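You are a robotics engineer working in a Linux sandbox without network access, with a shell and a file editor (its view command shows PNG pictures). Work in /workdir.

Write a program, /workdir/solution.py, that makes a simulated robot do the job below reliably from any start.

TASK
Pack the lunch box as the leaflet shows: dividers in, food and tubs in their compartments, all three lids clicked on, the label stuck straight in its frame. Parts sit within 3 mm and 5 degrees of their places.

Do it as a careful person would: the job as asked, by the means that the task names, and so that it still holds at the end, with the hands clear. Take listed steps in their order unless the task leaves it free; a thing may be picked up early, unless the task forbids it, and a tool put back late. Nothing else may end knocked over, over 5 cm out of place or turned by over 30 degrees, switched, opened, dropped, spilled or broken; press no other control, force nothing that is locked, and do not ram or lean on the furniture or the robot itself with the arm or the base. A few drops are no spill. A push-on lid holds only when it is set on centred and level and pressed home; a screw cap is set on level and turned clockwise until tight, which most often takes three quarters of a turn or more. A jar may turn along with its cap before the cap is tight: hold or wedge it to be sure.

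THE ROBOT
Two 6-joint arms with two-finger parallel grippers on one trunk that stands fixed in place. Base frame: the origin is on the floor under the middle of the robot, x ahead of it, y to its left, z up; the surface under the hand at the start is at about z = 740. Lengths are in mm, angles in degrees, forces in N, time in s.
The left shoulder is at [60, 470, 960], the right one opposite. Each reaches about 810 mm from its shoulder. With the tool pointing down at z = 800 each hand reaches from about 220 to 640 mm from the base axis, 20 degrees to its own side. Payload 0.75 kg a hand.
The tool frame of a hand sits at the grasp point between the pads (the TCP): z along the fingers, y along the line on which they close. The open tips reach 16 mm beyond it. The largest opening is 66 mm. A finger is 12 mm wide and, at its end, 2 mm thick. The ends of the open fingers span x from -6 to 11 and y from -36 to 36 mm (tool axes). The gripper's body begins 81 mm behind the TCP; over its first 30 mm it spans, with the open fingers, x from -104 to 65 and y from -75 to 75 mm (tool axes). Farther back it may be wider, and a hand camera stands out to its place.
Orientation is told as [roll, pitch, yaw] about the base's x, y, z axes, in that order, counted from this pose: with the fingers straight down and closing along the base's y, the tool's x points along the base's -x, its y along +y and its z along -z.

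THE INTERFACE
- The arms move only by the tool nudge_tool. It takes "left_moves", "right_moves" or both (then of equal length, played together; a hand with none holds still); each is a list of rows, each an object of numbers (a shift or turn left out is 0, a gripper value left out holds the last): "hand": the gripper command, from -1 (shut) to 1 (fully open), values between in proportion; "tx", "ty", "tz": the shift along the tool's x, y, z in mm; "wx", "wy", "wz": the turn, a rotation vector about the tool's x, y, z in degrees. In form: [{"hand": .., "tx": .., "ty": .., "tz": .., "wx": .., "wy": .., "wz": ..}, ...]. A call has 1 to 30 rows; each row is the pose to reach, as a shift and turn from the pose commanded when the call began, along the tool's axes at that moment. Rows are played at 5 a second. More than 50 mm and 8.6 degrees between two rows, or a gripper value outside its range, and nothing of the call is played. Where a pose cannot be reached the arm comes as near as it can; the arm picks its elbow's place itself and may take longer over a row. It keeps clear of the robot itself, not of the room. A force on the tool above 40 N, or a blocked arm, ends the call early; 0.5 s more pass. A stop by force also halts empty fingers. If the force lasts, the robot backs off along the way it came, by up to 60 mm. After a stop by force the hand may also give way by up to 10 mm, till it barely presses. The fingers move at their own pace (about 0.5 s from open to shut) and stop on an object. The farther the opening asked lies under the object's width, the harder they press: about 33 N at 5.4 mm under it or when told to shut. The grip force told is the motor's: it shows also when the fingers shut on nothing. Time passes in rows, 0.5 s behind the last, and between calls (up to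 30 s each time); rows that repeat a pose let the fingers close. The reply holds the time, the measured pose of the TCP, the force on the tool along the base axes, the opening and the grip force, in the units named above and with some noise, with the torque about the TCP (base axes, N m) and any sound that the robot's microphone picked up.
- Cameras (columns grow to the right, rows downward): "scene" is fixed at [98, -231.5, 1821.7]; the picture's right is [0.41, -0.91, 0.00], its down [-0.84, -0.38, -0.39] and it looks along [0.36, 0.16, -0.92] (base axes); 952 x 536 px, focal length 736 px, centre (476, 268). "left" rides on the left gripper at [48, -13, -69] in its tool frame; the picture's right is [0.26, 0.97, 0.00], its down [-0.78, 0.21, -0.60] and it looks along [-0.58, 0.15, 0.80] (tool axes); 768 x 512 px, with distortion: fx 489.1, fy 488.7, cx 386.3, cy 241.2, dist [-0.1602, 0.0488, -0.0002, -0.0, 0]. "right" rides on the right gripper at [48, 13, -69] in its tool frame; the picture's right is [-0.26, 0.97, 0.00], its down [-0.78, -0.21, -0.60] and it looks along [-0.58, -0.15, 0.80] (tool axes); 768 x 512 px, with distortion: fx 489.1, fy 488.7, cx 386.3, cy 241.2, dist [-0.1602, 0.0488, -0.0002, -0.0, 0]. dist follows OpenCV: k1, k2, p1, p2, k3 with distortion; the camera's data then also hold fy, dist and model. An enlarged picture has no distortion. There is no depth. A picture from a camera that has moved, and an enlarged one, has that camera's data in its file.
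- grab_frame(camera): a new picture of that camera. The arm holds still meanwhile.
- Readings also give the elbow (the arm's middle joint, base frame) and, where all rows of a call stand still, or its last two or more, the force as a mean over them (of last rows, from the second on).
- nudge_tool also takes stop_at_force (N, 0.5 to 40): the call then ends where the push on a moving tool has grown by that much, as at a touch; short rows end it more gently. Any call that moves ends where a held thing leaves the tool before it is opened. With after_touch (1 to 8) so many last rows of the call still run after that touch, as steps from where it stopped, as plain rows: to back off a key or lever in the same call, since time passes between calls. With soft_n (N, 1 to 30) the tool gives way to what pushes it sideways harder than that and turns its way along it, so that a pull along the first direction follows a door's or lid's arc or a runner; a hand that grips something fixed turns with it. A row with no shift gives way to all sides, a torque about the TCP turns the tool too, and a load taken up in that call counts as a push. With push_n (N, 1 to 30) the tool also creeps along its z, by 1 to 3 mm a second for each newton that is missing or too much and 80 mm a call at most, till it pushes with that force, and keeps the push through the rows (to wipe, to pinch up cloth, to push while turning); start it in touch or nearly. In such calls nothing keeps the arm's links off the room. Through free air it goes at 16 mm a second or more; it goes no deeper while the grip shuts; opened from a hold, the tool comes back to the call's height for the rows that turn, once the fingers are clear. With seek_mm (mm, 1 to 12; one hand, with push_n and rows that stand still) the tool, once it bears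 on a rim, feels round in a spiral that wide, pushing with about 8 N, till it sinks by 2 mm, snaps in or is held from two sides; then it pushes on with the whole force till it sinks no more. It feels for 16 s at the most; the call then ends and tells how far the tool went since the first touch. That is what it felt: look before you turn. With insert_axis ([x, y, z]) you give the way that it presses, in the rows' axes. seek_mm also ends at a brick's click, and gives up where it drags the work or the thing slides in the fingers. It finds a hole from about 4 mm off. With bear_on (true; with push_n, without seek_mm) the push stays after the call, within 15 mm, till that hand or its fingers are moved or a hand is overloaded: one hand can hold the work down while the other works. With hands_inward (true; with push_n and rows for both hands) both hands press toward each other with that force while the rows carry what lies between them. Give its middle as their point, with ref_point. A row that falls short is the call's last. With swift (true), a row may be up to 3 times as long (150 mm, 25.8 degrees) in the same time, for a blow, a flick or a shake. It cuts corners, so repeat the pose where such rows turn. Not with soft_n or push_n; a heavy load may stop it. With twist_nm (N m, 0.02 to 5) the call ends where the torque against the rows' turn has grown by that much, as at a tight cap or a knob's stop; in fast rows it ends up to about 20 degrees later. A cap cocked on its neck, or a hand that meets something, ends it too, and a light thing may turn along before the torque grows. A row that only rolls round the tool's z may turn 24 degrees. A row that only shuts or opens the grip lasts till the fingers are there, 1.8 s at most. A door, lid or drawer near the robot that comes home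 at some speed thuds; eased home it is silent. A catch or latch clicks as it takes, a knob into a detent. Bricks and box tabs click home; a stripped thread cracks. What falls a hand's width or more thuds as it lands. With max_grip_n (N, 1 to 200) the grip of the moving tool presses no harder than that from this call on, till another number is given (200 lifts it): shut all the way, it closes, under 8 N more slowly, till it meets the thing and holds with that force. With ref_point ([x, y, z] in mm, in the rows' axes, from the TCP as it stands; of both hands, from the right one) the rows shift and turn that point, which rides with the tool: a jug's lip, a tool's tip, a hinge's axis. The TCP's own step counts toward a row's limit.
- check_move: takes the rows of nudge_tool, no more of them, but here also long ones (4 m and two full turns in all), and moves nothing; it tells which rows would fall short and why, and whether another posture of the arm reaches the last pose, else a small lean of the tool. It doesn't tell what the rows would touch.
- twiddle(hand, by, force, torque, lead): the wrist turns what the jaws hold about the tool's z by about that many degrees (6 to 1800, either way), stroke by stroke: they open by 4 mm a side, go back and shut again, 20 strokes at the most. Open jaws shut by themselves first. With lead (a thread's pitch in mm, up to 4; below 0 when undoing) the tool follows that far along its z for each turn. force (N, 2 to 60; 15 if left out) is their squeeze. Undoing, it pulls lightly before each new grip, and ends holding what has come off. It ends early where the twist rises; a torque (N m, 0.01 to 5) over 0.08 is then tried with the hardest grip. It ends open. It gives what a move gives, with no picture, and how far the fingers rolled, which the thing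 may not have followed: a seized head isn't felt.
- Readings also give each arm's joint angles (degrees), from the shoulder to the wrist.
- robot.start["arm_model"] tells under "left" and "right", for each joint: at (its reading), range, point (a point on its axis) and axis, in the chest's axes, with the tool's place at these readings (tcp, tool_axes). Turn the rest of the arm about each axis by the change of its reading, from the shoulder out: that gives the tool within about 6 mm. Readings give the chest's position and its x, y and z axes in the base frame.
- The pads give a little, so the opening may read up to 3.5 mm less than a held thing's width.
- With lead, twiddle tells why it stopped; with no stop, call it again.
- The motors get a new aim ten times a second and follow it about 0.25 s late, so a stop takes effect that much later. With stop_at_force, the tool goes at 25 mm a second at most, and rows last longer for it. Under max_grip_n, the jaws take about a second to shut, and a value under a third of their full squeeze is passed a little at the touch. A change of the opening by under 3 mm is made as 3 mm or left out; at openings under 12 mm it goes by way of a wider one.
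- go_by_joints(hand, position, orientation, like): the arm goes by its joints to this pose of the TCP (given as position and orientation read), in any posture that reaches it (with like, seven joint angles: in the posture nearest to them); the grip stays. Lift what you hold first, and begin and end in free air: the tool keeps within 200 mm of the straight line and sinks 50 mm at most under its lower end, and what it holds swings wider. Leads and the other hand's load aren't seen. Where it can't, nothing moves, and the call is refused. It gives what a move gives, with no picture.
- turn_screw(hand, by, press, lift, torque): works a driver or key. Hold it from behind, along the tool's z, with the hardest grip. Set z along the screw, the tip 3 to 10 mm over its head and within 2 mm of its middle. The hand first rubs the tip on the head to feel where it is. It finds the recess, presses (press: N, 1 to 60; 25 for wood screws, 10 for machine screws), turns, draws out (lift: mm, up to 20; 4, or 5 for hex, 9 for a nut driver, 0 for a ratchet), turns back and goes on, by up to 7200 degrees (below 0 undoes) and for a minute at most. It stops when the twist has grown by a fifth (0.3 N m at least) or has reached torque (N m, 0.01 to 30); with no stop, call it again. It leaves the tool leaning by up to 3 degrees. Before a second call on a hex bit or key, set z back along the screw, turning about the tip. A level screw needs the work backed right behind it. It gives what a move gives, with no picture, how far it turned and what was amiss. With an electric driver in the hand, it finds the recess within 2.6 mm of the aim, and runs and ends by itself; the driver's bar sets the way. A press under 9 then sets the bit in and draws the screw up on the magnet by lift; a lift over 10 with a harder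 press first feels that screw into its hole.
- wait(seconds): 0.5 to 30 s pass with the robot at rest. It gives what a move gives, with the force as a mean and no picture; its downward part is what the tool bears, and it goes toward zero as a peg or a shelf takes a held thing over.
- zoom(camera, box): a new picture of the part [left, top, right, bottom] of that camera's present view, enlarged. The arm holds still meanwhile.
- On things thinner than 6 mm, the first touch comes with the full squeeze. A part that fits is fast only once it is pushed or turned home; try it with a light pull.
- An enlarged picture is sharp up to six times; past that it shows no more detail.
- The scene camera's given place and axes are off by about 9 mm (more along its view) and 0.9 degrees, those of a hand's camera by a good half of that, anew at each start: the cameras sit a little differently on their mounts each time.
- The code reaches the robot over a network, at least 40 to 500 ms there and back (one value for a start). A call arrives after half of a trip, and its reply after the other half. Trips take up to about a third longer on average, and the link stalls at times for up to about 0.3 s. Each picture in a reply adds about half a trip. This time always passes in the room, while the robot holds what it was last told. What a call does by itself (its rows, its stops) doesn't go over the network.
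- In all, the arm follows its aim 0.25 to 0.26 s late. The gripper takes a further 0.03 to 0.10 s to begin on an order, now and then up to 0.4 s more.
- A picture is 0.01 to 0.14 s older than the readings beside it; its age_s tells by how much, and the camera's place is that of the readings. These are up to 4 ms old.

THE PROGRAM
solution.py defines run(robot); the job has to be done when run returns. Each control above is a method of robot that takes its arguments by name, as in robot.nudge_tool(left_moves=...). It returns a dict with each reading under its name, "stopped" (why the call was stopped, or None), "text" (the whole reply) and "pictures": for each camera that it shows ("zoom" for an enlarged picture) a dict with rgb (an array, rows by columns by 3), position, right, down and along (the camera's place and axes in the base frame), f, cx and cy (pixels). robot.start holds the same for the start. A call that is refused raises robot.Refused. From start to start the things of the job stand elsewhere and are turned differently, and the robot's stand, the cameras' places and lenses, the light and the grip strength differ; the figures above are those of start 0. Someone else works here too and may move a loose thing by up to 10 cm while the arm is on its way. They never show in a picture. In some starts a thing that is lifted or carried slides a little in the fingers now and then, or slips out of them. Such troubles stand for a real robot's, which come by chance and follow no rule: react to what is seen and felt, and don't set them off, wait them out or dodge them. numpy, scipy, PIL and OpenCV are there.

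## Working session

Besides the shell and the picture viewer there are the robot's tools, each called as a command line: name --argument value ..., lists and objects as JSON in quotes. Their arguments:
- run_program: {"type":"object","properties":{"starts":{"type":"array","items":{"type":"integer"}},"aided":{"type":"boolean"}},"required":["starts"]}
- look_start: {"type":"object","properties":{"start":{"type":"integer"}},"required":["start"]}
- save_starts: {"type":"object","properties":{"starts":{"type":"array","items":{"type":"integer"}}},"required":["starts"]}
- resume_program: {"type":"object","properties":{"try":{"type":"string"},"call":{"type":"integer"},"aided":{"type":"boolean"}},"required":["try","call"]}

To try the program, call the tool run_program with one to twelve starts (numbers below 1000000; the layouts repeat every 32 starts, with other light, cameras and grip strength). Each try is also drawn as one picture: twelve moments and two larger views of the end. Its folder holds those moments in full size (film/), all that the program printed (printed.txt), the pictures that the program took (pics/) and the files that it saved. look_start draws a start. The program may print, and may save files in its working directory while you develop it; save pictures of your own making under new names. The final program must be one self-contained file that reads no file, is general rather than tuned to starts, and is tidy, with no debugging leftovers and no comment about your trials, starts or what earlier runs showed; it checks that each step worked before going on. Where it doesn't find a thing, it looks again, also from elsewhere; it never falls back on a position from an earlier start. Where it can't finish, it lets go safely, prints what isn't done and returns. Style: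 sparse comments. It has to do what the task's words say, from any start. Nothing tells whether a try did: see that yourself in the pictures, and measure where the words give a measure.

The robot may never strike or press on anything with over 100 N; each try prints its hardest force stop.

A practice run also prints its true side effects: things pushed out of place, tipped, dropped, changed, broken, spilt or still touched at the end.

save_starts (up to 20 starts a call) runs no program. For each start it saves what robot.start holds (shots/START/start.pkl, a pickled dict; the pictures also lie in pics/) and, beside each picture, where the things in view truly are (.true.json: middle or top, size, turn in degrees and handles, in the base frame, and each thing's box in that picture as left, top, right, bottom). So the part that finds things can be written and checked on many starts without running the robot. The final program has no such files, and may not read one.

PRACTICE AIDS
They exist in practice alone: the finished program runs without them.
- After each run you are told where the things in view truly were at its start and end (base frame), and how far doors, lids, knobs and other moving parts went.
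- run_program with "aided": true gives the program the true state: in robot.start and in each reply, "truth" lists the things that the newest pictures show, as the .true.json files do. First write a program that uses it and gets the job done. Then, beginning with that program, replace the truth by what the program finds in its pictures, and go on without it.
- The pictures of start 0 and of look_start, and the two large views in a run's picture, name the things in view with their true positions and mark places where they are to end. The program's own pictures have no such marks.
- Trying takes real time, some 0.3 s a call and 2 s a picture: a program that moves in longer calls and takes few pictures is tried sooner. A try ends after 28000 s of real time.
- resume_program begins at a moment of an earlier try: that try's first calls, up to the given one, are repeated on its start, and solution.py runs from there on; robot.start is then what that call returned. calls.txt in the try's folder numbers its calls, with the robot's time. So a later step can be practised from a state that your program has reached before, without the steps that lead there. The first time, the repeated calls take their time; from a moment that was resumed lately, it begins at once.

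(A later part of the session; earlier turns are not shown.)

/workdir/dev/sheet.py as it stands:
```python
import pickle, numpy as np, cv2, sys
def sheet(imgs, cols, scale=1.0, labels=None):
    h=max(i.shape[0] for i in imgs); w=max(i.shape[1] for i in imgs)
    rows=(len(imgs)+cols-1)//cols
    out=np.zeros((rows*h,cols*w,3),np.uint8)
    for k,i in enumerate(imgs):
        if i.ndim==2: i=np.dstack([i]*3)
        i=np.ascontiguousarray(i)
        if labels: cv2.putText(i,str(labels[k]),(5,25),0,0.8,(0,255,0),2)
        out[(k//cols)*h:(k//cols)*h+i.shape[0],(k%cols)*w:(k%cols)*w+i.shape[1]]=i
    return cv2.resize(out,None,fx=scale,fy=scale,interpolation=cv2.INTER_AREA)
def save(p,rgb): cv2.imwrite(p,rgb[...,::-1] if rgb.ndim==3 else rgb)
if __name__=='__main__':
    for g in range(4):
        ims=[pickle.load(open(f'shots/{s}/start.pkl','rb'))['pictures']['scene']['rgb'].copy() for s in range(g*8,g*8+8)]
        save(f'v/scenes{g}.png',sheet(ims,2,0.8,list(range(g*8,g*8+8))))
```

```bash
cd /workdir && cat src/70_job.py
```

```text
# ---------------------------------------------------------------- pick and place

SKIRT = 8.5
SLIDING = np.array([3.0, 0.7, 2.0, 0.5, 3.0, 2.0])


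def holds(arm, kind):
    return arm.gap == 0 and arm.width > max(0.5, kind.width - 8)


class Packer(Cell):
    def lookout(self, arm, tool, thing, gap):
        """A pose close above a grasp from which the hand's camera sees the thing."""
        points, solids = hand_points(gap), self.solids()
        for height in range(50 if thing.kind is BIG_LID else int(thing.kind.height - thing.kind.hold) + 22, 130, 6):
            for pose in (tool * Pose([14, 0, height / tool.R[2, 2]]), tool * Pose([0, 0, height / tool.R[2, 2]])):
                if clearance([pose], points, solids)[0] > 11 and arm.joints(pose, None, 2, 2) is not None:
                    return pose
        return tool.up(CARRY - TABLE)

    def spot(self, arm, thing):
        """Corrects a loose thing's pose by the hand's camera; for a thing in the box, the arm's."""
        kind, before = thing.kind, thing.pose
        if thing.box and kind is not BIG_LID:
            self.trimmed_glance(arm)
            return
        view = self.glance(arm)
        if isinstance(kind, Divider):
            pose, fitting, visible = fit_pose(kind, thing.pose, [view], LYING * [0, 1, 1, 1, 1, 0.3] + 0.01, 6.0)
            seen = fitting > 0.6 and visible > 0.06
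            thing.put(pose, thing.box)
        elif kind is TUB_LID:
            seen = kind.traced(view, before)
            thing.put(seen or before)
        else:
            seen = self.resight(view, thing, 14, 0)
        if not seen:
            thing.lose(before.p)
            raise Mishap("the %s isn't where it was" % kind.name)
        dbg("   spot", before.to(thing.pose)[[0, 1, 5]])

    def hide_others(self, view, thing):
        for solid in walls(self.box.pose, *BOX, 3):
            if (view.pose.p - solid.pose.p) @ unit((solid.pose.p - self.box.pose.p) * [1, 1, 0]) > 0:
                view.hide(solid.corners(), 2)
        for other in self.things:
            if other.box and other is not thing and other.seat.p[2] + other.kind.height > thing.seat.p[2] + 10:
                view.hide(other.pose(other.kind.hull), 1.2 * view.pixels_per_mm(other.pose.p))

    def take(self, thing, plan):
        """Returns the thing's pose in tool axes."""
        arm, kind = plan.arm, thing.kind
        wide = max(plan.gap, 36 * (kind in (LONG, SHORT)))
        self.travel(arm, self.lookout(arm, thing.pose * plan.taking, thing, wide), gap=wide)
        self.spot(arm, thing)
        if wide > plan.gap:
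            arm.set_gap(plan.gap)
        tool = thing.pose * plan.taking
        height = max(kind.height - kind.hold + 12, min(arm.pose.p[2] - tool.p[2], 45))
        above = tool * Pose([0, 0, height / tool.R[2, 2]])
        above = above if arm.joints(above, arm.q, 2, 2) is not None else tool.up(height)
        arm.go(above, speed=70)
        if plan.gap - grip_width(kind) < 12:
            arm.settle(above, 1.0, PAD, 2.5, 1.5)
        self.lower(arm, tool, 14 if thing.box else 45)
        arm.settle(tool, 1.0 if thing.box else 2.2 if kind.height > 35 else 1.5, PAD, 2.5 if kind.height > 35 else 1.5, 1.2, 3)
        width = arm.set_gap(0, kind.squeeze)
        dbg("   grip", tool.to(arm.pose), "width %.1f force %.1f" % (width, arm.reply[arm.side + "_finger_force"]))
        if abs(width - kind.width) > 4.5 or width < 0.8:
            arm.set_gap(plan.gap)
            raise Mishap("the fingers missed the %s" % kind.name)
        held, ideal = arm.pose.inv() * thing.pose, plan.hanging.inv()
        ideal.p[[0, 2]] += (held(plan.taking(PAD)) - ideal(plan.taking(PAD)))[[0, 2]]
        return ideal

    def lower(self, arm, goal, step, lag=4.5):
        """Goes down in steps, so that whatever is in the way is only touched lightly."""
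        way = arm.pose.p - goal.p
        way = way if norm(way[:2]) > 3.5 else UP * way[2]
        count = max(1, int(np.ceil((way[2] - 2) / step)))
        for left in range(count - 1, -1, -1):
            stage = goal.shifted(way * left / count)
            done = arm.go(stage, speed=45)
            dbg("      lower", stage.to(arm.pose), arm.force)
            if not done or arm.pose.p[2] - stage.p[2] > lag:
                raise Mishap("the %s hand met something on its way down" % arm.side)

    def withdraw(self, arm):
        """Draws the open fingers back along their own length."""
        back = arm.pose * Pose([0, 0, -26])
        if arm.pose.p[2] < CARRY + 10 and arm.pose.R[2, 2] > -0.995 and arm.joints(back, arm.q, 2, 2) is not None:
            arm.go(back, speed=50)

    def in_hand(self, arm, thing, held, views):
        if thing.kind in (LONG, SHORT):
            return self.pivoted(arm, thing.kind, held, views)
        sigma = SLIDING / thing.kind.rough ** np.array([0, 1, 0.5, 1, 1, 2])
        pose, fitting, visible = fit_pose(thing.kind.boxed, arm.pose * held, views, sigma, 7.0, arm.pose * Pose(PAD))
        dbg("   in hand", held.to(arm.pose.inv() * pose), "fit %.2f vis %.2f" % (fitting, visible), pose.p, "%.1f %.1f" % (pose.yaw, pose.tilt), truth_of("", pose.p))
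        return arm.pose.inv() * pose if fitting > 0.35 and visible > 0.15 else held

    def pivoted(self, arm, kind, held, views):
        """Seen nearly edge-on, a divider shows no more than how far it has turned between the pads."""
        def turned_by(angle):
            return Pose(PAD, ry(angle)) * Pose(-PAD) * held

        fits = [fit_pose(kind, arm.pose * turned_by(angle), views, [1.5, 0.6, 1.5, 0.5, 4, 0.7], 3.0, arm.pose * Pose(PAD))
                for angle in (0, -5, 5, -10, 10, -15, 15, -20, 20)]
        pose, fitting, visible = max(fits, key=lambda fit: fit[1] * fit[2])
        angle = held.to(arm.pose.inv() * pose)[4]
        dbg("   pivoted %.1f fit %.2f vis %.2f" % (angle, fitting, visible), truth_of("", pose.p))
        if fitting < 0.7 or visible < 0.15 or abs(angle) < 3:
            return held
        # An end that stands very high has lain on the wall, so it reaches farther than was thought.
        return turned_by(angle) * Pose([4 * np.sign(pose.R[2, 0]) * (abs(angle) > 8), 0, 0])

    def tool_for(self, kind, goal, held, plan):
        """The tool's pose that brings the held thing to its goal; round and soft things aren't set level anew."""
        tool = goal * held.inv()
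        if kind.round or kind.rough > 1:
            R = (goal * plan.hanging).R
            R = R if kind.round else rz(goal.yaw - Pose(R=R @ held.R).yaw) @ R
            middle = UP * kind.height / 2
            tool = Pose(goal(middle) - R @ held(middle), R)
        return tool

    def carry(self, thing, plan, held, seat):
        """Brings a gripped thing above its seat in the box or, with no seat, its spot on the table. Returns goal and held."""
        arm, kind = plan.arm, thing.kind
        goal = self.box.pose * seat if seat else plan.end
        tool = self.tool_for(kind, goal, held, plan)
        change = arm.pose.to(tool)
        if seat and norm(change[:3]) < 15 and norm(change[3:]) < 14 and kind not in (LONG, SHORT, TUB_LID, BIG_LID):
            arm.go(arm.pose.up(3), tool.up(3), speed=20)
            return goal, held
        self.travel(arm, tool.up(CARRY - goal.p[2] if seat else 25), thing, held)
        if not holds(arm, kind):
            raise Mishap("the %s slipped out" % kind.name)
        if not seat:
            return goal, held
        views = [self.track_box()]
        if norm((self.box.pose * seat).p - goal.p) > 12:
            raise Mishap("the box has moved")
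        if kind is BIG_LID:
            views.append(self.glance(arm))
        elif kind in (LONG, SHORT):
            views.append(self.trimmed_glance(arm, (arm.pose * held)(kind.hull)))
        else:
            views = [self.trimmed_glance(arm, (arm.pose * held)(kind.hull))]
            for other in self.things:
                if other.box and kind.marks is None:
                    views[0].hide(other.pose(other.kind.hull))
        return self.box.pose * seat, self.in_hand(arm, thing, held, views)

    def set_down(self, thing, plan, goal, held, boxed):
        arm, kind = plan.arm, thing.kind
        tool = self.tool_for(kind, goal, held, plan)
        middle = held(UP * kind.height / 2)
        if kind is BIG_LID:
            self.hook_on(arm, goal, held)
            arm.set_gap(30)
            return thing.put(goal, self.box)
        if kind in (LONG, SHORT):
            self.slot_in(arm, kind, goal, held)
        elif boxed and kind is TUB_LID:
            arm.go(tool.up(9), speed=50)
            arm.settle(tool.up(9), 0.5, middle, 1.2, 1.0)
        elif boxed and arm.pose.p[2] > tool.p[2] + 15:
            entry = tool.up(TABLE + BOX[2] + 3 - goal.p[2])
            arm.go(entry, speed=50)
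            arm.settle(entry, 1.2, middle, 2.0, 1.2)
        if kind not in (LONG, SHORT):
            self.lower(arm, tool.up(1.5), 16 if boxed else 30)
            arm.settle(tool.up(1.5), 0.7 if boxed else 2.5, middle, 1.2, 1.2, 6)
        dbg("   release", tool.to(arm.pose), arm.force)
        arm.set_gap(self.room_to_open(arm, thing, goal.p[2] if kind is not TUB_LID else TABLE))
        self.withdraw(arm)
        thing.put(goal, self.box if boxed else None)

    def slot_in(self, arm, kind, goal, held):
        """Dips one end of a divider between its guides, sets it against that wall, and then lets the other end in."""
        def tool(end, shift, first, second):
            slope = np.degrees(np.arcsin((second - first) / (2 * kind.half[0])))
            return goal * Pose([end * shift, 0, BOX[2] - FLOOR + (first + second) / 2], ry(end * slope)) * held.inv()

        def spare(end):
            q = arm.joints(tool(end, 5, -10, 9), arm.q, 0.5, 0.0)
            return -np.inf if q is None else min(np.abs(q - arm.limits.T).min(), abs(q[4]))

        end = max((1, -1), key=spare)
        arm.go(tool(end, -5, 7, 26), speed=50)
        arm.settle(tool(end, -5, 7, 26), 1.0, held([end * kind.half[0], 0, 0]), 2.0, 0.5, 6)
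        for stage in ((-5, -10, 9), (4.5, -10, 9), (5, -11, -11)):
            arm.go(tool(end, *stage), speed=20, free=False)
            dbg("      slot", end, tool(end, *stage).to(arm.pose), arm.force)
        seated = (goal * Pose([end * 3, 0, 0]) * held.inv())
        self.lower(arm, seated, 18, 7.5)
        arm.go(seated.up(-5), speed=20, free=False)

    def hook_on(self, arm, goal, held):
        """Hangs one corner of the big lid over the box, draws it against the walls and then lets the rest down."""
        far = -np.sign(held.inv().p[0])
        side = -np.sign(goal.inv()(arm.shoulder)[1])
        outward = np.array([far, side, 0.0])
        corner = outward * BOX + UP * SKIRT

        def tool(shift, height, lean):
            lid = goal * Pose(corner + shift * outward + height * UP, rot(lean * np.array([-5 * side, 3.5 * far, 0])))
            return lid * Pose(-corner) * held.inv()

        arm.go(tool(3, SKIRT + 5, 1), speed=40)
        arm.settle(tool(3, SKIRT + 5, 1), 1.2, held(corner), 1.5, 0.6)
        for stage in (tool(3, 1.5, 1), tool(-2.5, 1.5, 1), tool(-2.5, 0.5, 0.4), tool(-2, -1.5, 0)):
            arm.go(stage, speed=14, free=False)
            dbg("      hook", stage.to(arm.pose), arm.force, truth_of("cream"))

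    def room_to_open(self, arm, thing, floor):
        """The opening that leaves the fingers about as far from other things as from the one they let go."""
        solids = self.solids(thing) + [Solid(standing(0, 0, 0), 2000, 2000, floor - 1)]
        for play in (9, 7, 5.5, 4.5, 3.5):
            gap = min(OPENING, arm.width + 2 * play)
            if clearance([arm.pose], hand_points(round(gap)), solids)[0] > play / 2 - 1:
                break
        return gap

    def free_room(self, thing):
        """Points of the table, and how far each is from anything but this thing."""
        view = self.scene((400, 0), (210, 260))
        top, seen, grid = view.flat(view.rgb, (400, 0), (210, 260), TABLE, 2.0)
        level = top.mean(2)
        plain = seen & (np.ptp(top, axis=2) < 0.14 * level) & (np.abs(np.log(level / cv2.medianBlur(level, 5))) < 0.05)
        plain &= np.abs(np.log(level / view.brightness)) < 0.3
        plain[:3] = plain[-3:] = plain[:, :3] = plain[:, -3:] = False
        room = 2.0 * cv2.distanceTransform(cv2.medianBlur(plain.view(np.uint8), 3), cv2.DIST_L2, 5)
        for solid in self.solids(thing) + ([Solid(self.tray, *TRAY)] if self.tray else []):
            room = np.minimum(room, solid.distance(grid + 3 * UP))
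        return grid, room

    def relay(self, thing, goal):
        """The cost of going by way of a free spot of the table, and the plan to that spot."""
        kind, solids, best = thing.kind, self.solids(thing), None
        grid, room = self.free_room(thing)
        reach = np.array([np.linalg.norm((grid - arm.shoulder)[..., :2], axis=-1) for arm in self.arms])
        distances = [norm((thing.pose.p - arm.shoulder)[:2]) for arm in self.arms]
        # The best spots are in easy reach of both hands; a far thing may first have to be drawn nearer to one.
        wishes = [(np.abs(reach.max(0) - 560), False)] * 4
        if min(distances) > 640:
            wishes += [(np.abs(reach[np.argmin(distances)] - 590), True)] * 3
        cramped = 3 * np.maximum(kind.half[0] + 30 - room, 0) + 1e4 * (room < kind.half[1] + 7)
        for unease, nearer in wishes:
            index = np.unravel_index((unease + cramped).argmin(), room.shape)
            if cramped[index] >= 1e4 or best and best[0] < 8:
                break
            for yaw in (0,) if kind.round else (0, 45, 90, 135):
                spot = standing(*grid[index], yaw)
                if Solid(spot, *kind.half, 10, kind.corner).distance(grid[room < 1] + UP).min(initial=9) < 6:
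                    continue
                second = best_plan(self.arms, kind, spot, goal, solids, self.leaflet)
                rest = second.cost if second else 12 if nearer and unease[index] < 30 else None
                first = rest is not None and best_plan(self.arms, kind, thing.pose, spot, solids, self.leaflet)
                if first and (not best or first.cost + rest < best[0]):
                    best = (first.cost + rest, first)
            cramped[np.linalg.norm(grid - grid[index], axis=-1) < 30] = 2e4
        return best

    def move(self, thing, aside=False):
        """One pick and place toward the thing's place, or to a spot aside. Returns whether it went to its place."""
        kind, goal = thing.kind, self.box.pose * thing.place
        plan = not aside and best_plan(self.arms, kind, thing.pose, goal, self.solids(thing), self.leaflet,
                                       (4, 2.5) if thing.box and kind is not BIG_LID else (7, 4.5),
                                       (lambda arm, q: 10 * self.covering(arm, q)) if kind is BIG_LID else None)
        boxed = True
        if (not plan or plan.cost > 12 and not thing.box) and kind not in (LONG, SHORT, BIG_LID):
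            relay = self.relay(thing, goal)
            if relay and (not plan or relay[0] + 6 < plan.cost):
                plan, boxed = relay[1], False
        if not plan:
            raise Failed("the %s can't be brought to its place" % kind.name)
        dbg(thing.kind.name, plan.arm.side, "boxed" if boxed else "relay", "cost %.1f lean %.0f" % (plan.cost, 180 - plan.taking.tilt), plan.end.p, plan.arm.joints(thing.pose * plan.taking), plan.arm.joints(plan.end * plan.hanging))
        held = self.take(thing, plan)
        self.deliver(thing, plan, held, boxed)
        self.park(plan.arm)
        return boxed

    def deliver(self, thing, plan, held, boxed):
        arm, seat = plan.arm, self.box.pose.inv() * plan.end if boxed else None
        thing.lose()
        for _ in range(5):
            try:
                goal, held = self.carry(thing, plan, held, seat)
                return self.set_down(thing, plan, goal, held, boxed)
            except Mishap as mishap:
                dbg("   mishap", mishap)
                if not holds(arm, thing.kind):
                    thing.lose(arm.pose.p)
                    raise
        raise Failed("the %s doesn't go into its place" % thing.kind.name)

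    def fetch(self, thing, aside=False):
        """Goes on until a thing has been set down at its place, or aside."""
        while True:
            checkpoint(self)
            thing.tries += 1
            if thing.tries > 12:
                raise Failed("the %s isn't in its place" % thing.kind.name)
            try:
                if not thing.pose:
                    self.find(thing)
                if not thing.box:
                    self.update(thing)
                if self.move(thing, aside) or aside:
                    return
            except Mishap as mishap:
                dbg("   mishap", mishap)
                for arm in self.arms:
                    if arm.gap:
                        self.withdraw(arm)
                    self.park(arm)
                self.inspect()

    def inspect(self):
        """Measures where the things in the box lie."""
        view = self.track_box()
        blocked = view.hidden.copy()
        for thing in self.things:
            view.hidden = blocked.copy()
            if thing.slotted:
                pose, fitting, _ = fit_pose(thing.kind, self.box.pose * thing.place, [view], LYING * [0, 0.1, 1, 1, 1, 0.01] + 0.01, 1.5)
                thing.put(pose if fitting > 0.7 else thing.pose, self.box)
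                dbg("   lies", thing.kind.name, "%.2f" % fitting, thing.place.to(thing.seat)[[0, 1]], true_seat(thing))
            elif thing.box:
                self.hide_others(view, thing)
                seen = self.resight(view, thing, 8, 2 if thing.kind.half[0] > 50 else 12)
                dbg("   lies", thing.kind.name, seen, thing.place.to(thing.seat)[[0, 1]], "%.1f" % wrap(thing.seat.yaw - thing.place.yaw, 180), true_seat(thing))
                if not seen and self.shown(view, thing):
                    thing.lose()

    def shown(self, view, thing):
        return view.shows(thing.pose(thing.look.outline(thing.pose, view.pose.p)[0])).mean() > 0.4

    def pack(self, things):
        """Moves the things in their order until all lie in their places."""
        while True:
            amiss = [thing for thing in things if thing.miss()[0] > thing.limit or thing.miss()[1] > 4]
            for thing in things:
                thing.limit = thing.limit if thing in amiss else max(thing.limit, 2.85)
            if not amiss:
                return
            thing, middle_bite = amiss[0], self.of_kind(BITE)[-1]
            if thing.kind is BITE and thing is not middle_bite and middle_bite.box:
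                self.fetch(middle_bite, aside=True)
            thing.placings += bool(thing.box)
            thing.limit = 2.3 + 0.2 * thing.placings
            self.fetch(thing)
            self.inspect()
```

```bash
cd /workdir && cat src/80_lids.py; cat dev/x_common.py dev/x_all.py dev/wrap.py dev/build.sh dev/sum.sh dev/ev.sh
```

```text
# ---------------------------------------------------------------- lids and label

TIP = np.array([2.5, 0.0, 16.2])
# The label bends at its thirds; it is pinched this deep at its near end.
FOLD, DEPTH = 70 / 3, 10.5


def pinch(turn, flip):
    """The tool's pose about the label's near fold."""
    R = rz(90 + turn) @ np.array([[0.0, 0, 1], [1, 0, 0], [0, 1, 0]]) @ rz(flip)
    return Pose([0, DEPTH - FOLD, 0], R) * Pose(-TIP)


def peeling(label, grip, slope):
    """The opening, and the tool's poses: before the label, round its end, bending that up, gripping it, and lifted."""
    tangent, fold = np.tan(np.radians(slope)), label * Pose([0, FOLD - 35, 0], rx(-slope))
    depth = 8.5 + 4.5 * tangent
    gap = depth * tangent + 10.5
    around = fold * Pose(rx(slope) @ [0, -FOLD, 0] + [0, FOLD + depth - DEPTH, gap / 2 - 4.5]) * grip
    rise = 4.5 * np.hypot(1, tangent) + FOLD * np.sin(max(0, np.radians(slope) - np.arcsin(min(1, gap / 2 / FOLD))))
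    return gap, around * Pose([0, 0, -22]), around, around.up(rise), fold * grip, (fold * grip).up(22)


def laying(frame, grip, steep, slope):
    """The tool's pose at which the label's far edge lies on its line and its far third has this slope.

    Below zero that third lies flat and the middle one comes down too.
    """
    far, middle = max(slope, 0), max((steep + 1.9 * slope) / 2.9, 2)
    return frame * Pose([0, 35, 0] + (rx(-far) + rx(-middle)) @ [0, -FOLD, 0], rx(-steep)) * grip


def level(pose, z):
    return standing(*pose.p[:2], z, pose.yaw)


class Job(Packer):
    def fingertips(self, point):
        """The arm and the tool's pose that best put the shut fingers on a point from above."""
        options = []
        for arm, pitch in itertools.product(self.arms, (0, 10, 20, 30)):
            tool = Pose(point, rz(bearing(point - arm.shoulder)) @ ry(-pitch) @ DOWNWARD) * Pose(-TIP)
            found = reach_cost(arm, tool, 40)
            if found:
                options.append((found[0] + pitch / 4, len(options), arm, tool))
        if not options:
            raise Failed("no hand reaches the place to press")
        return min(options)[2:]

    def poise(self, point):
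        arm, tool = self.fingertips(point)
        self.travel(arm, tool.up(22), gap=0, level=CARRY + 15)
        arm.go(tool.up(7), speed=40)
        arm.settle(tool.up(7), 1.0, TIP, 1.5, 1.5)
        return arm, tool

    def press(self, point):
        """Presses harder and harder on a point until something snaps."""
        arm, tool = self.poise(point)
        q, snaps = arm.joints(tool, arm.q, 0.5, 0.0), arm.snaps
        for force in range(0, 55, 5):
            start, end = arm.command, arm.pressing(q, TIP, force)
            done = arm.send([start + (end - start) * part for part in (0.4, 0.8, 1.0)])
            dbg("      press", force, tool.to(arm.pose), arm.force)
            if arm.snaps > snaps or not done:
                break
        arm.send([arm.pressing(q, TIP, 0)] * done + [q])
        arm.go(tool.up(20), speed=50)
        self.park(arm)

    def clicked_on(self, lid):
        """Sets a lid on and presses it. Returns whether it was heard to snap."""
        snaps = sum(arm.snaps for arm in self.arms)
        self.fetch(lid)
        view = self.track_box() if lid.kind is TUB_LID else self.scene(lid.pose.p, 140)
        seen = self.resight(view, lid, 10, 4)
        dbg("   lid lies", seen, lid.place.to(lid.seat), true_seat(lid))
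        if lid.miss()[0] < (5 if lid.kind is TUB_LID else 20):
            self.press(lid.pose(UP * lid.kind.height))
        return sum(arm.snaps for arm in self.arms) > snaps

    def cap(self, tub, contents):
        """Clicks a round lid on a tub; from then on the two are one thing."""
        lid = self.of_kind(TUB_LID)[0]
        for _ in range(5):
            lid.place = tub.seat.up(25.5)
            if self.clicked_on(lid):
                self.things.remove(lid)
                tub.kind, tub.seat = CAPPED_TUB, level(lid.seat, FLOOR)
                self.inspect()
                return self.pack(contents)
            self.fetch(lid, aside=True)
            self.inspect()
            self.pack(contents)
        raise Failed("the lid doesn't click on the %s" % tub.kind.name)

    def close(self):
        """Clicks the big lid on; from then on the box is known by the lid's frame."""
        lid = self.of_kind(BIG_LID)[0]
        for _ in range(5):
            if self.clicked_on(lid):
                yaw = self.box.pose.yaw
                self.things = self.of_kind(LABEL)
                self.box.kind = CLOSED_BOX
                self.box.put(standing(*lid.pose.p[:2], TABLE, yaw + wrap(lid.pose.yaw - yaw, 180)))
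                return
        raise Failed("the big lid doesn't click on")

    def frame(self):
        return self.box.pose.up(CLOSED_BOX.height)

    def label_plan(self, label):
        """The arm, its grip, and how steep the label's end is as it is taken and as it is laid."""
        solids = self.solids(label) + [Solid(standing(0, 0, 0), 2000, 2000, TABLE)]

        def cost(arm, tools, gap):
            joints = [arm.joints(tool, None, 10, 6) for tool in tools]
            span = min(norm(tool([0, 0, -arm.hand]) - arm.shoulder) for tool in tools)
            if any(q is None for q in joints) or span < 220 or np.ptp(joints, axis=0).max() > 70:
                return np.inf
            points = hand_points(round(gap))
            room = clearance(tools, points[points[:, 2] < -25], solids).min()
            bend = min(abs(q[4]) for q in joints)
            if room < 6 or bend < 11:
                return np.inf
            return max(0, 18 - room) ** 2 / 12 + max(0, 22 - bend) ** 2 / 15 + max(0, 235 - span) / 5 + (joints[0][5] / 150) ** 4

        options = []
        for arm, turn, flip in itertools.product(self.arms, (0, -12, 12, -24, 24), (180, 0)):
            grip = pinch(turn, flip)
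            takes = [(cost(arm, poses, gap) + ((slope - 25) / 14) ** 2, slope) for slope in range(15, 56, 5)
                     for gap, *poses in [peeling(label.pose, grip, slope)]]
            lays = [(cost(arm, [laying(self.frame(), grip, steep, slope) for slope in (steep, -90)], 8)
                     + ((steep - 55 - flip / 30) / 14) ** 2, steep) for steep in range(55, 86, 5)]
            options.append((min(takes)[0] + min(lays)[0] + (turn / 12) ** 2, len(options), arm, grip, min(takes)[1], min(lays)[1]))
        dbg("label plan", min(options)[:2], min(options)[4:])
        if min(options)[0] == np.inf:
            raise Failed("the label can't be brought to its frame")
        return min(options)[2:]

    def peel(self, label, arm, grip, slope):
        gap, before = peeling(label.pose, grip, slope)[:2]
        self.travel(arm, before, gap=gap, level=CARRY + 30)
        pose, fitting, visible = fit_pose(LABEL, label.pose, [self.glance(arm)], [4, 4, 3, 0.5, 0.5, 2], 9.0)
        dbg("   label", label.pose.to(pose), "fit %.2f vis %.2f" % (fitting, visible), truth_of("label"))
        if fitting < 0.6 or visible < 0.25:
            raise Mishap("the label isn't where it was")
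        _, before, around, bending, gripping, lifted = peeling(pose, grip, slope)
        arm.go(before, around * Pose([0, 0, -7]), speed=30)
        arm.settle(around * Pose([0, 0, -7]), 1.5, TIP, 1.5, 1.5)
        arm.go(around, bending, gripping, speed=25, free=False)
        dbg("   pinch", gripping.to(arm.pose), arm.width, self.glance(arm) and truth_of("label"))
        arm.set_gap(0)
        dbg("   pinched", gripping.to(arm.pose), arm.width, self.glance(arm) and truth_of("label"))
        arm.go(lifted, speed=20, free=False)

    def frame_seen(self, views, frame):
        """The frame's pose by its thin lines in these views, or None."""
        lines = [view.ridges(6, frame.p) for view in views]
        found = search(lines[-1], CLOSED_BOX, frame.p, 10, frame.p[2] - CLOSED_BOX.height, frame.yaw, 3)
        if not found:
            return None
        box, fitting, visible = fit_pose(CLOSED_BOX, found[0][1], lines, [4, 4, 1, 0.02, 0.02, 3], 2.5, found[0][1].up(CLOSED_BOX.height))
        dbg("      frame", frame.to(box * Pose(UP * CLOSED_BOX.height)), "fit %.2f vis %.2f" % (fitting, visible), [round(float(score), 2) for score, _ in found[:3]])
        return box * Pose(UP * CLOSED_BOX.height) if fitting > 0.35 and visible > 0.25 else None

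    def label_miss(self, view, frame, slope):
        """Where the label would come to lie, in the frame's axes, by its red band."""
        edge = Pose([0, BAND.half[1], 0])
        tilted = Pose(R=rx(-slope)) * edge.inv()
        band = frame * Pose([0, 35, 0]) * tilted
        for _, pose in search(view, BAND, band.p, 18, band.p[2], band.yaw, 12)[:2]:
            line = frame * level(frame.inv() * pose * edge, 0)
            band, fitting, visible = fit_pose(BAND, line * tilted, [view], [4, 4, 0.4, 5 if slope else 1, 1, 5], 4.0, line)
            miss = level(frame.inv() * band * edge, 0) * Pose([0, -35, 0])
            dbg("      band", miss.p, "%.1f tilt %.0f fit %.2f vis %.2f" % (miss.yaw, band.tilt, fitting, visible), truth_of("label"), truth_of("cream"))
            if fitting > 0.6 and visible > 0.4:
                return miss
        raise Mishap("the label isn't seen over its frame")

    def lay(self, label, arm, grip, steep):
        """Steers the label while only its far edge touches, lowers it, and lets go once it lies right."""
        frame = aim = self.frame()
        self.travel(arm, laying(aim, grip, steep, steep).up(10), label, (Pose([0, FOLD - 35, 0]) * grip).inv(), level=CARRY + 30)
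        views, slope, landings = [], steep - 40, 0
        for step in range(14):
            tool = laying(aim, grip, steep, slope)
            if slope > 0:
                arm.go(*[laying(aim, grip, steep, steep)] * (step == 0), tool, speed=25)
                arm.settle(tool, 0.7 if step else 2.0, TIP, 1.2, 0.8)
            else:
                arm.go(*(laying(aim, grip, steep, part) for part in (6, 0, -12)), tool, speed=15, free=False)
                landings += 1
            views = views[-2:] + [self.glance(arm)]
            frame = self.frame_seen(views, frame) or frame
            miss = self.label_miss(views[-1], frame, max(slope, 0))
            off = max(norm(miss.p) / 3, abs(miss.yaw) / 5)
            if slope < 0 and (off < 0.55 + 0.1 * landings or step > 10):
                break
            if slope < 0:
                arm.go(*(laying(aim, grip, steep, part) for part in (-12, 0, 14)), speed=15, free=False)
                slope = 14
                continue
            # What the label is off along its length comes of how deep it is gripped.
            aim = level(arm.pose * tool.inv() * aim, frame.p[2]) * miss.inv()
            deeper = np.array([0, (frame.inv() * aim).p[1], 0])
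            aim, grip = aim * Pose(-deeper), grip.shifted(deeper)
            slope = -90 if slope < 18 and (off < 0.35 or step > 10) else 14
        arm.set_gap(8)
        away = tool.shifted(aim.R @ [0, -9, 0]) * Pose([0, 0, -12])
        arm.go(away, away.up(25), speed=20)
        label.put(self.frame(), self.box)

    def rub_down(self):
        spots = [self.frame()([x, y, 0]) for y in (FOLD, 0, -FOLD) for x in (-12, 12)]
        arm, first = self.poise(spots[0])
        commands = []
        for spot in spots:
            tool = first.shifted(spot - spots[0])
            above, q = (arm.joints(tool.up(height), arm.q, 0.5, 0.0) for height in (8, 0))
            commands += [above] * 2 + [arm.pressing(q, TIP, force) for force in (0, 6, 10, 10, 10, 0)] + [above]
        arm.send(commands)
        arm.go(tool.up(25), speed=50)
        self.park(arm)

    def stick(self):
        label, peeled = self.of_kind(LABEL)[0], False
        for _ in range(4):
            checkpoint(self)
            try:
                self.track_box()
                peeled = peeled and not self.resight(self.scene(label.pose.p, 90), label, 8, 4)
                if not peeled:
                    self.update(label)
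                    arm, grip, slope, steep = self.label_plan(label)
                    self.peel(label, arm, grip, slope)
                    peeled = True
                self.lay(label, arm, grip, steep)
                break
            except Mishap as mishap:
                dbg("   mishap", mishap)
                self.park(self.right)
                self.park(self.left)
        else:
            raise Failed("the label isn't on the lid")
        self.rub_down()
        view = self.track_box()
        miss = self.label_miss(view, self.frame_seen([view], self.frame()) or self.frame(), 0)
        if norm(miss.p) > 3 or abs(miss.yaw) > 5:
            raise Failed("the label doesn't lie straight in its frame")

    def let_go(self):
        """Sets down whatever a hand still holds and takes the hands away."""
        for arm in self.arms:
            try:
                if arm.gap == 0 and arm.width > 0.8:
                    arm.go(arm.pose.up(TABLE + 8 - arm.pose(TIP)[2]), speed=25, free=False, stop_at_force=8)
                    arm.set_gap(min(OPENING, arm.width + 12))
                self.park(arm)
            except Failed:
                continue

    def run(self):
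        contents = [thing for thing in self.things if thing.kind not in (TUB_LID, BIG_LID, LABEL)]
        self.calibrate()
        self.survey()
        for arm in self.arms:
            self.park(arm)
        self.pack(contents)
        for tub in self.of_kind(RADISH, SAUCE):
            self.cap(tub, contents)
        self.close()
        self.stick()


def leaflet():
    """The things in the order of packing. X runs along the box to the right, Y to the back."""
    return [Thing(LONG), Thing(SHORT, -40, yaw=90), Thing(SHORT, 40, yaw=90),
            Thing(CROQUETTE, -80, 43), Thing(RIB, 0, 43),
            Thing(BITE, 61, 61.5), Thing(BITE, 100, 61.5), Thing(BITE, 80.5, 25),
            Thing(ROLL, -80, -63), Thing(ROLL, -80, -23),
            Thing(RADISH, 0, -43), Thing(SAUCE, 80, -43), Thing(TUB_LID), Thing(TUB_LID),
            Thing(BIG_LID, z=BOX[2] - SKIRT), Thing(LABEL)]


def run(robot):
    job = Job(robot, leaflet())
    try:
        job.run()
        print("The lunch box is packed, closed and labelled.")
    except (Failed, robot.Refused) as reason:
        print("Not finished: %s." % reason)
        job.let_go()


def boot(robot):
    c = restored()
    if c:
        for a in c.arms:
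            a.read(robot.start)
            if not hasattr(a, 'calibrated'): a.calibrated = a.offset
        for t in c.things + [c.box]:
            t.tries = 0
            for k, v in vars(Thing(LUNCH_BOX)).items():
                if not hasattr(t, k): setattr(t, k, v)
    else:
        c = Job(robot, leaflet()); c.calibrate(); dbg('box', c.box.pose.p, c.box.pose.yaw, truth_of('cream lunch'), [a.white for a in c.arms], c.scene_white)
        c.survey()
        for t in c.things:
            if not t.pose: dbg(t.kind.name, 'MISSING')
        for a in c.arms: c.park(a)
    return c


def run(robot):
    c = boot(robot)
    try:
        contents = [t for t in c.things if t.kind not in (TUB_LID, BIG_LID, LABEL)]
        if c.box.kind is LUNCH_BOX:
            c.pack(contents)
            for tub in c.of_kind(RADISH, SAUCE): c.cap(tub, contents)
            c.close()
        c.stick()
        print('DONE')
    except (Failed, robot.Refused) as reason:
        print('FAILED', reason); _tb.print_exc(file=_sys.stdout); c.let_go()


import pickle as _pickle, sys as _sys, traceback as _tb, time as _time, io as _io, base64 as _b64, zlib as _zlib
np.set_printoptions(precision=2, suppress=True, linewidth=220)
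_R = [None]
def dbg(*a):
    print('[%d]' % getattr(_R[0], 'n', 0), *a)
def truth_of(word, near=None):
    ts = [t for t in (getattr(_R[0], 'truth', None) or []) if word in t['name']]
    if near is not None: ts = sorted(ts, key=lambda t: norm(np.array(t['centre'][:2]) - near[:2]))[:1]
    return [(t['centre'], t['yaw'], t['tilt']) for t in ts]
class _P(_pickle.Pickler):
    def persistent_id(s, o):
        if o is _R[0]: return 'robot'
        if isinstance(o, (type, Kind)):
            for k, v in list(globals().items()):
                if v is o and not k.startswith('_'): return 'g:' + k
        if isinstance(o, np.ndarray) and o.size > 20000: return 'z:' + repr(o.shape)
        if isinstance(o, dict) and 'pictures' in o: return 'reply'
class _U(_pickle.Unpickler):
    def persistent_load(s, i):
        return _R[0] if i == 'robot' else _R[0].start if i == 'reply' else globals()[i[2:]] if i[0] == 'g' else np.zeros(eval(i[2:]), np.uint8)
def checkpoint(state):
    with open('cp_%d.pkl' % _R[0].n, 'wb') as f: _P(f).dump(state)
    print('== checkpoint', _R[0].n, 't', getattr(_R[0], 't', 0))
def restored():
    s = globals().get('_STATE')
    if s: _R[0].n = _CALL
    return s and _U(_io.BytesIO(_zlib.decompress(_b64.b64decode(s)))).load()
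class _Log:
    def __init__(s, robot):
        s._r = robot; s.start = robot.start; s.Refused = robot.Refused; s.n = 0; s.truth = robot.start.get('truth'); s.t = 0
        s._f = open('log.pkl', 'wb'); s._put('start', {}, robot.start)
    def _put(s, name, kw, r):
        r = dict(r); r['pictures'] = {c: {k: v for k, v in p.items() if k != 'rgb'} for c, p in r.get('pictures', {}).items()}
        _pickle.dump((name, kw, r), s._f); s._f.flush()
    def __getattr__(s, name):
        def call(**kw):
            try: r = getattr(s._r, name)(**kw)
            except s.Refused as e: print('   <refused>', name, e, kw if name[0] == 'g' else ''); raise
            s._put(name, kw, r); s.n += 1; s.t = r.get('time_s', s.t)
            if r.get('pictures') and 'truth' in r: s.truth = r['truth']
            if r.get('stopped') or r.get('heard') or 'out of reach' in r['text']:
                print('   <call %d t=%s>' % (s.n, r.get('time_s')), r.get('stopped'), [l for l in r['text'].split('\n') if 'heard' in l or 'out of reach' in l])
            return r
        return call
_glance, _scene = Cell.glance, Cell.scene
def _keep(v):
    with open('views.pkl', 'ab') as f: _pickle.dump((_R[0].n, v.pose.p, v.pose.R, np.packbits(v.hidden), v.white), f)
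    return v
Cell.glance = lambda s, *a: _keep(_glance(s, *a))
Cell.scene = lambda s, *a: _keep(_scene(s, *a))
_run = run
def run(robot):
    out = _sys.stdout; _sys.stdout = open('dev.txt', 'w', buffering=1); t0 = _time.time()
    try:
        _R[0] = _Log(robot); _run(_R[0])
    except Exception:
        _tb.print_exc(file=_sys.stdout); print(_tb.format_exc()[-300:], file=out)
    finally:
        print('real %.0f s, cpu %.0f s, sim %s' % (_time.time() - t0, _time.process_time(), _R[0].t)); _sys.stdout = out
def true_seat(thing):
    b = truth_of('cream lunch'); word = {'rice roll': 'roll', 'tub lid': 'round tub'}.get(thing.kind.name, thing.kind.name); t = truth_of(word, thing.pose.p)
    if not b or not t: return ''
    box = standing(*b[0][0][:2], TABLE, b[0][1] + round(wrap(thing.box.pose.yaw - b[0][1]) / 180) * 180)
    box = standing(*box.p, box.yaw + 0.5 * np.clip(wrap(thing.box.pose.yaw - box.yaw), -0.5, 0.5))
    return 'true', (box.inv()(t[0][0]) - thing.place.p - UP * thing.kind.height / 2).round(1), round(wrap(t[0][1] - box.yaw - thing.place.yaw, 180)), t[0][2]
Solid.bevel = 0.0
#!/bin/bash
# build.sh final | build.sh [-r RUN CALL] [extra dev files]
cd /workdir
if [ "$1" = final ]; then cat src/*.py | grep -v -E '^\s*(dbg|checkpoint)\(' > solution.py
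else
  cat src/*.py > solution.py
  if [ "$1" = -r ]; then
    python3 -c "
import glob,base64,zlib
f=glob.glob('runs/%03d_*/cp_$3.pkl'%int('$2'))[0]
print('\n_CALL=$3\n_STATE=%r'%base64.b64encode(zlib.compress(open(f,'rb').read())).decode())" >> solution.py || exit 1
    shift 3
  fi
  cat "$@" dev/wrap.py >> solution.py
fi
python3 -m py_compile solution.py
#!/bin/bash
# sum.sh RUN : troubles of each start
for d in /workdir/runs/$(printf %03d $1)_*; do echo "== $(basename $d)"; grep -E "mishap|FAILED|DONE|<call.*(stopped|reach)|refused|Error|MISSING|^real" $d/dev.txt | cut -c1-${2:-130}; done
#!/bin/bash
# ev.sh run first last [drop] : the log between two calls without routine lines
awk -v a=$2 -v b=$3 '{ if (match($0,/^\[[0-9]+\]/)) n=substr($0,2,RLENGTH-2)+0; if (n>=a && n<=b) print }' /workdir/runs/$1/dev.txt | grep -v -E "${4:-sight|lies}" | cut -c1-${5:-190}
```

```bash
cd /workdir && dev/ev.sh 041_start3 540 600 "xxx" 200 | tail -50; cat dev/see.py; cat dev/lib.py
```

```text
[567]    lies chicken bite True [0.21 1.32] -90.0 ('true', array([0.3, 0.5, 0.5]), -8, 0)
[567]       sight chicken bite [ 418.53 -238.51  744.  ] 0.0 score 0.58 fit 0.89 vis 0.71 like 0.85 [([421.0, -241.0, 758.0], -113.0, 0)]
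[567]    lies chicken bite True [-0.36  1.33] 75.0 ('true', array([-0.3,  0.4,  0.5]), -14, 0)
[567]       sight chicken bite [ 383.85 -215.75  743.98] -0.0 score 0.60 fit 1.00 vis 0.76 like 0.82 [([387.0, -218.0, 758.0], -130.0, 0)]
[567]    lies chicken bite True [1.64 0.2 ] 60.0 ('true', array([ 1.7, -0.2,  0.5]), -31, 0)
[567]       sight rice roll [319.6  -43.16 744.04] 0.0 score 0.61 fit 1.00 vis 0.64 like 0.77 [([324.0, -45.0, 755.0], -90.0, 0)]
[567]    lies rice roll True [ 0.69 -0.48] -75.0 ('true', array([ 0.8, -0.8,  0. ]), 9, 0)
[567]       sight rice roll [358.41 -48.9  744.08] 0.0 score 0.64 fit 0.95 vis 0.79 like 0.68 [([363.0, -51.0, 755.0], -85.0, 0)]
[567]    lies rice roll True [ 0.74 -1.23] -75.0 ('true', array([ 0.8, -1.3,  0. ]), 14, 0)
[567]       sight closed tub [ 328.96 -124.67  743.99] -0.0 score 0.53 fit 0.99 vis 1.00 like 1.00 [([333.0, -126.0, 759.0], -77.0, 0)]
[567]    lies closed tub True [-0.    0.62] 30.0 
[567]       sight sauce tub [ 317.87 -202.49  743.92] -0.0 score 0.82 fit 1.00 vis 1.00 like 0.92 [([321.0, -204.0, 759.0], 44.0, 0)]
[567]    lies sauce tub True [-1.39  0.95] -30.0 ('true', array([-1.6,  0.4,  0. ]), -37, 0)
== checkpoint 567 t 1042.7
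[568]       sight tub lid [518.17 314.47 740.  ] -0.0 score 0.51 fit 0.69 vis 1.00 like 0.79 [([528.0, 312.0, 745.0], -113.0, 0)]
[569] tub lid left relay cost 4.2 lean 10 [238. -30. 740.] [15.34 44.6  82.02  9.91 53.47 71.46] [67.28 52.06 66.81  9.47 59.93 79.84]
[571]       sight tub lid [518.36 315.81 740.  ] -0.0 score 0.81 fit 0.97 vis 1.00 like 0.86 [([528.0, 312.0, 745.0], -113.0, 0)]
[571]    spot [0.19 1.34 0.  ]
[574]       lower [ 0.5  -0.12  0.2  -0.18  0.14  0.09] [-1.1  0.4  5.7]
[575]    grip [ 1.51 -0.78  0.13 -0.21 -0.16  0.24] width 56.5 force 9.5
[577]       lower [ 2.1  -0.12 -2.6   0.35 -0.64 -0.08] [-2.3  5.5  2.9]
[579]    release [ 1.26  2.09  1.14  0.31 -0.78  0.25] [  3.3 -10.2  -3.9]
== checkpoint 583 t 1076.2
[585]       sight tub lid [249.12  62.93 740.  ] -0.0 score 0.31 fit 0.37 vis 1.00 like 0.86 [([244.0, -29.0, 745.0], -158.0, 0)]
[585]       sight tub lid [363.38  60.12 740.  ] 0.0 score 0.23 fit 0.33 vis 1.00 like 0.85 [([363.0, -51.0, 755.0], -85.0, 0)]
[586]       sight tub lid [363.77  60.44 740.  ] -0.0 score 0.23 fit 0.28 vis 1.00 like 0.88 [([363.0, -51.0, 755.0], -85.0, 0)]
[590]       sight tub lid [249.14  62.6  740.  ] -0.0 score 0.28 fit 0.35 vis 1.00 like 0.78 [([244.0, -29.0, 745.0], -158.0, 0)]
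[590]       sight tub lid [363.68  60.59 740.  ] 0.0 score 0.23 fit 0.32 vis 1.00 like 0.80 [([363.0, -51.0, 755.0], -85.0, 0)]
[591]       sight tub lid [363.7   60.53 740.  ] -0.0 score 0.25 fit 0.31 vis 1.00 like 0.91 [([363.0, -51.0, 755.0], -85.0, 0)]
FAILED the tub lid isn't to be found
Traceback (most recent call last):
  File "solution.py", line 2175, in run
    for tub in c.of_kind(RADISH, SAUCE): c.cap(tub, contents)
                                         ~~~~~^^^^^^^^^^^^^^^
  File "solution.py", line 1941, in cap
    if self.clicked_on(lid):
       ~~~~~~~~~~~~~~~^^^^^
  File "solution.py", line 1928, in clicked_on
    self.fetch(lid)
    ~~~~~~~~~~^^^^^
  File "solution.py", line 1807, in fetch
    self.update(thing)
    ~~~~~~~~~~~^^^^^^^
  File "solution.py", line 1461, in update
    self.find(other)
    ~~~~~~~~~^^^^^^^
  File "solution.py", line 1449, in find
    raise Failed("the %s isn't to be found" % thing.kind.name)
<run_path>.Failed: the tub lid isn't to be found
real 1404 s, cpu 115 s, sim 1089.2
exec(open('/workdir/dev/lib.py').read())
# see.py run scale cols call...
V=views(sys.argv[1]); calls=[int(a) for a in sys.argv[4:]] or list(V)
print(list(V))
save('v/a.png',sheet([overlay(V[k]) for k in calls],int(sys.argv[3]),float(sys.argv[2]),calls))
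import sys, glob, pickle, os, json
sys.path.insert(0,'/workdir/dev')
exec(''.join(open(f).read() for f in sorted(glob.glob('/workdir/src/*.py'))), globals())
from sheet import sheet, save
np.set_printoptions(precision=2, suppress=True, linewidth=200)
def start(s): return pickle.load(open(f'/workdir/shots/{s}/start.pkl','rb'))
def truth(s):
    seen={}
    for c in ('scene','left','right'):
        for t in json.load(open(f'/workdir/shots/{s}/pics/000_{c}.true.json'))['things']: seen[(t['name'],tuple(t['centre']))]=t
    return list(seen.values())
def rundir(n):
    return sorted(glob.glob(f'/workdir/runs/{int(n):03d}_*'))[0] if str(n).isdigit() else sorted(glob.glob(f'/workdir/runs/{n}*'))[0]
def load(n):
    d=rundir(n); f=open(d+'/log.pkl','rb'); L=[]
    while True:
        try: L.append(pickle.load(f))
        except EOFError: break
    files=sorted(glob.glob(d+'/pics/*.png'),key=lambda s:int(os.path.basename(s).split('_')[0])); by={}
    for x in files: by.setdefault(x.split('_')[-1][:-4],[]).append(x)
    for name,kw,r in L:
        for c,p in r['pictures'].items(): p['file']=by[c].pop(0)
    return L
def rgb(p):
    p=dict(p); p['rgb']=cv2.imread(p['file'])[...,::-1].copy(); return p
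class Done(BaseException): pass
class Replay:
    class Refused(Exception): pass
    def __init__(s,n):
        s.L=load(n); s.n=0; s.start=s.get(0)
    def get(s,i):
        r=dict(s.L[i][2]); r['pictures']={c:rgb(p) for c,p in r['pictures'].items()}; return r
    def __getattr__(s,name):
        def call(**kw):
            s.n+=1
            if s.n>=len(s.L) or s.L[s.n][0]!=name: raise Done(f'diverged at {s.n} {name}')
            return s.get(s.n)
        return call
class Still:
    def __init__(s,st): s.start=st
def draw(view,P,col=(0,255,0),im=None,r=1):
    im=np.clip(view.rgb,0,255).astype(np.uint8) if im is None else im
    for u in view.project(np.reshape(P,(-1,3))):
        if np.abs(u).max()<5000: cv2.circle(im,tuple(np.round(u*16).astype(int).tolist()),int(16*r),col,-1,cv2.LINE_AA,4)
    return im

def true_scene(s):
    st=start(s); p=st['pictures']['scene']; v=View(p,told_pose(p))
    ts=[t for t in json.load(open(f'/workdir/shots/{s}/pics/000_scene.true.json'))['things'] if 'box' in t and max(t['size'])<75]
    X=np.array([t['centre'] for t in ts]); uv=np.array([[(t['box'][0]+t['box'][2])/2,(t['box'][1]+t['box'][3])/2] for t in ts])
    x=solve(lambda y:(v.project(X,v.pose.nudged(y))-uv).ravel()/0.6,np.zeros(6),[9,9,12,1,1,1],scale=2.0,rounds=8)[0]
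    return v.pose.nudged(x)

def dbg(*a): print(*a)
def checkpoint(s): pass
def truth_of(*a): return ''
def pic(n,call):
    f=glob.glob(rundir(n)+'/pics/%03d_*.png'%call)[0]; p=json.load(open(f[:-3]+'json')) if os.path.exists(f[:-3]+'json') else {}
    return f
def views(n):
    L=load(n); f=open(rundir(n)+'/views.pkl','rb'); out={}; src=open(rundir(n)+'/solution.py').read()
    first=int(src.split('\n_CALL=')[1].split()[0]) if '\n_CALL=' in src else 0
    class Lazy(dict):
        def __getitem__(s,k):
            c,p,R,h,w=dict.__getitem__(s,k); r=L[c-first][2]; v=View(rgb(list(r['pictures'].values())[0]),Pose(p,R),w)
            v.hidden=np.unpackbits(h)[:v.hidden.size].reshape(v.hidden.shape).astype(bool); v.truth=r.get('truth'); v.name=list(r['pictures'])[0]+str(L[c-first][1].get('camera')); return v
    out=Lazy()
    while True:
        try: e=pickle.load(f); out[e[0]]=e
        except EOFError: return out
def state(n,call,robot=None):
    class U(pickle.Unpickler):
        def persistent_load(s,i): return robot if i in('robot','reply') else globals()[i[2:]] if i[0]=='g' else np.zeros(eval(i[2:]),np.uint8)
    return U(open(rundir(n)+'/cp_%d.pkl'%call,'rb')).load()
def overlay(v,items=(),dim=True):
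    im=np.clip(v.rgb,0,255).astype(np.uint8)
    if dim: im[cv2.morphologyEx(v.hidden.view(np.uint8),cv2.MORPH_GRADIENT,np.ones((2,2)))>0]=(0,120,255)
    for k,P in items: draw(v,P(k.outline(P,v.pose.p)[0]),im=im,r=0.8)
    return im
def edgeview(v,k,P,mm=3,crop=None,scale=1):
    """outline (green) and found edges (red)"""
    sc=v.pixels_per_mm(P.p); img=cv2.GaussianBlur(k.image(v.rgb,v.brightness),(0,0),max(0.5,0.2*k.rough*sc))
    o=placed(P,k.outline(P,v.pose.p)); ok,uv,nrm,vis=v.edges(img,o,max(2,round(mm*sc)),0.3/max(1,0.25*k.rough*sc))
    pu=v.project(o[0]); lo=np.maximum(pu.min(0)-20,0).astype(int); hi=np.minimum(pu.max(0)+20,v.size).astype(int)
    im=overlay(v)[lo[1]:hi[1],lo[0]:hi[0]]; scale=crop/max(im.shape[:2]) if crop else scale
    im=cv2.resize(im,None,fx=scale,fy=scale,interpolation=cv2.INTER_CUBIC)
    for pts,col in ((pu,(0,255,0)),(uv[ok],(0,0,255))):
        for u in pts: cv2.circle(im,tuple(np.round(((u-lo+0.5)*scale-0.5)*16).astype(int).tolist()),20,col,-1,cv2.LINE_AA,4)
    return im
```

```bash
cd /workdir && python3 dev/see.py 041_start3 0.7 2 584 585 586 590 | tail -c 200
```

```text
411, 413, 419, 420, 433, 434, 435, 437, 450, 452, 459, 460, 467, 468, 469, 471, 482, 485, 493, 494, 503, 504, 505, 507, 514, 515, 536, 551, 553, 567, 568, 569, 571, 584, 585, 586, 587, 590, 591, 592]
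```

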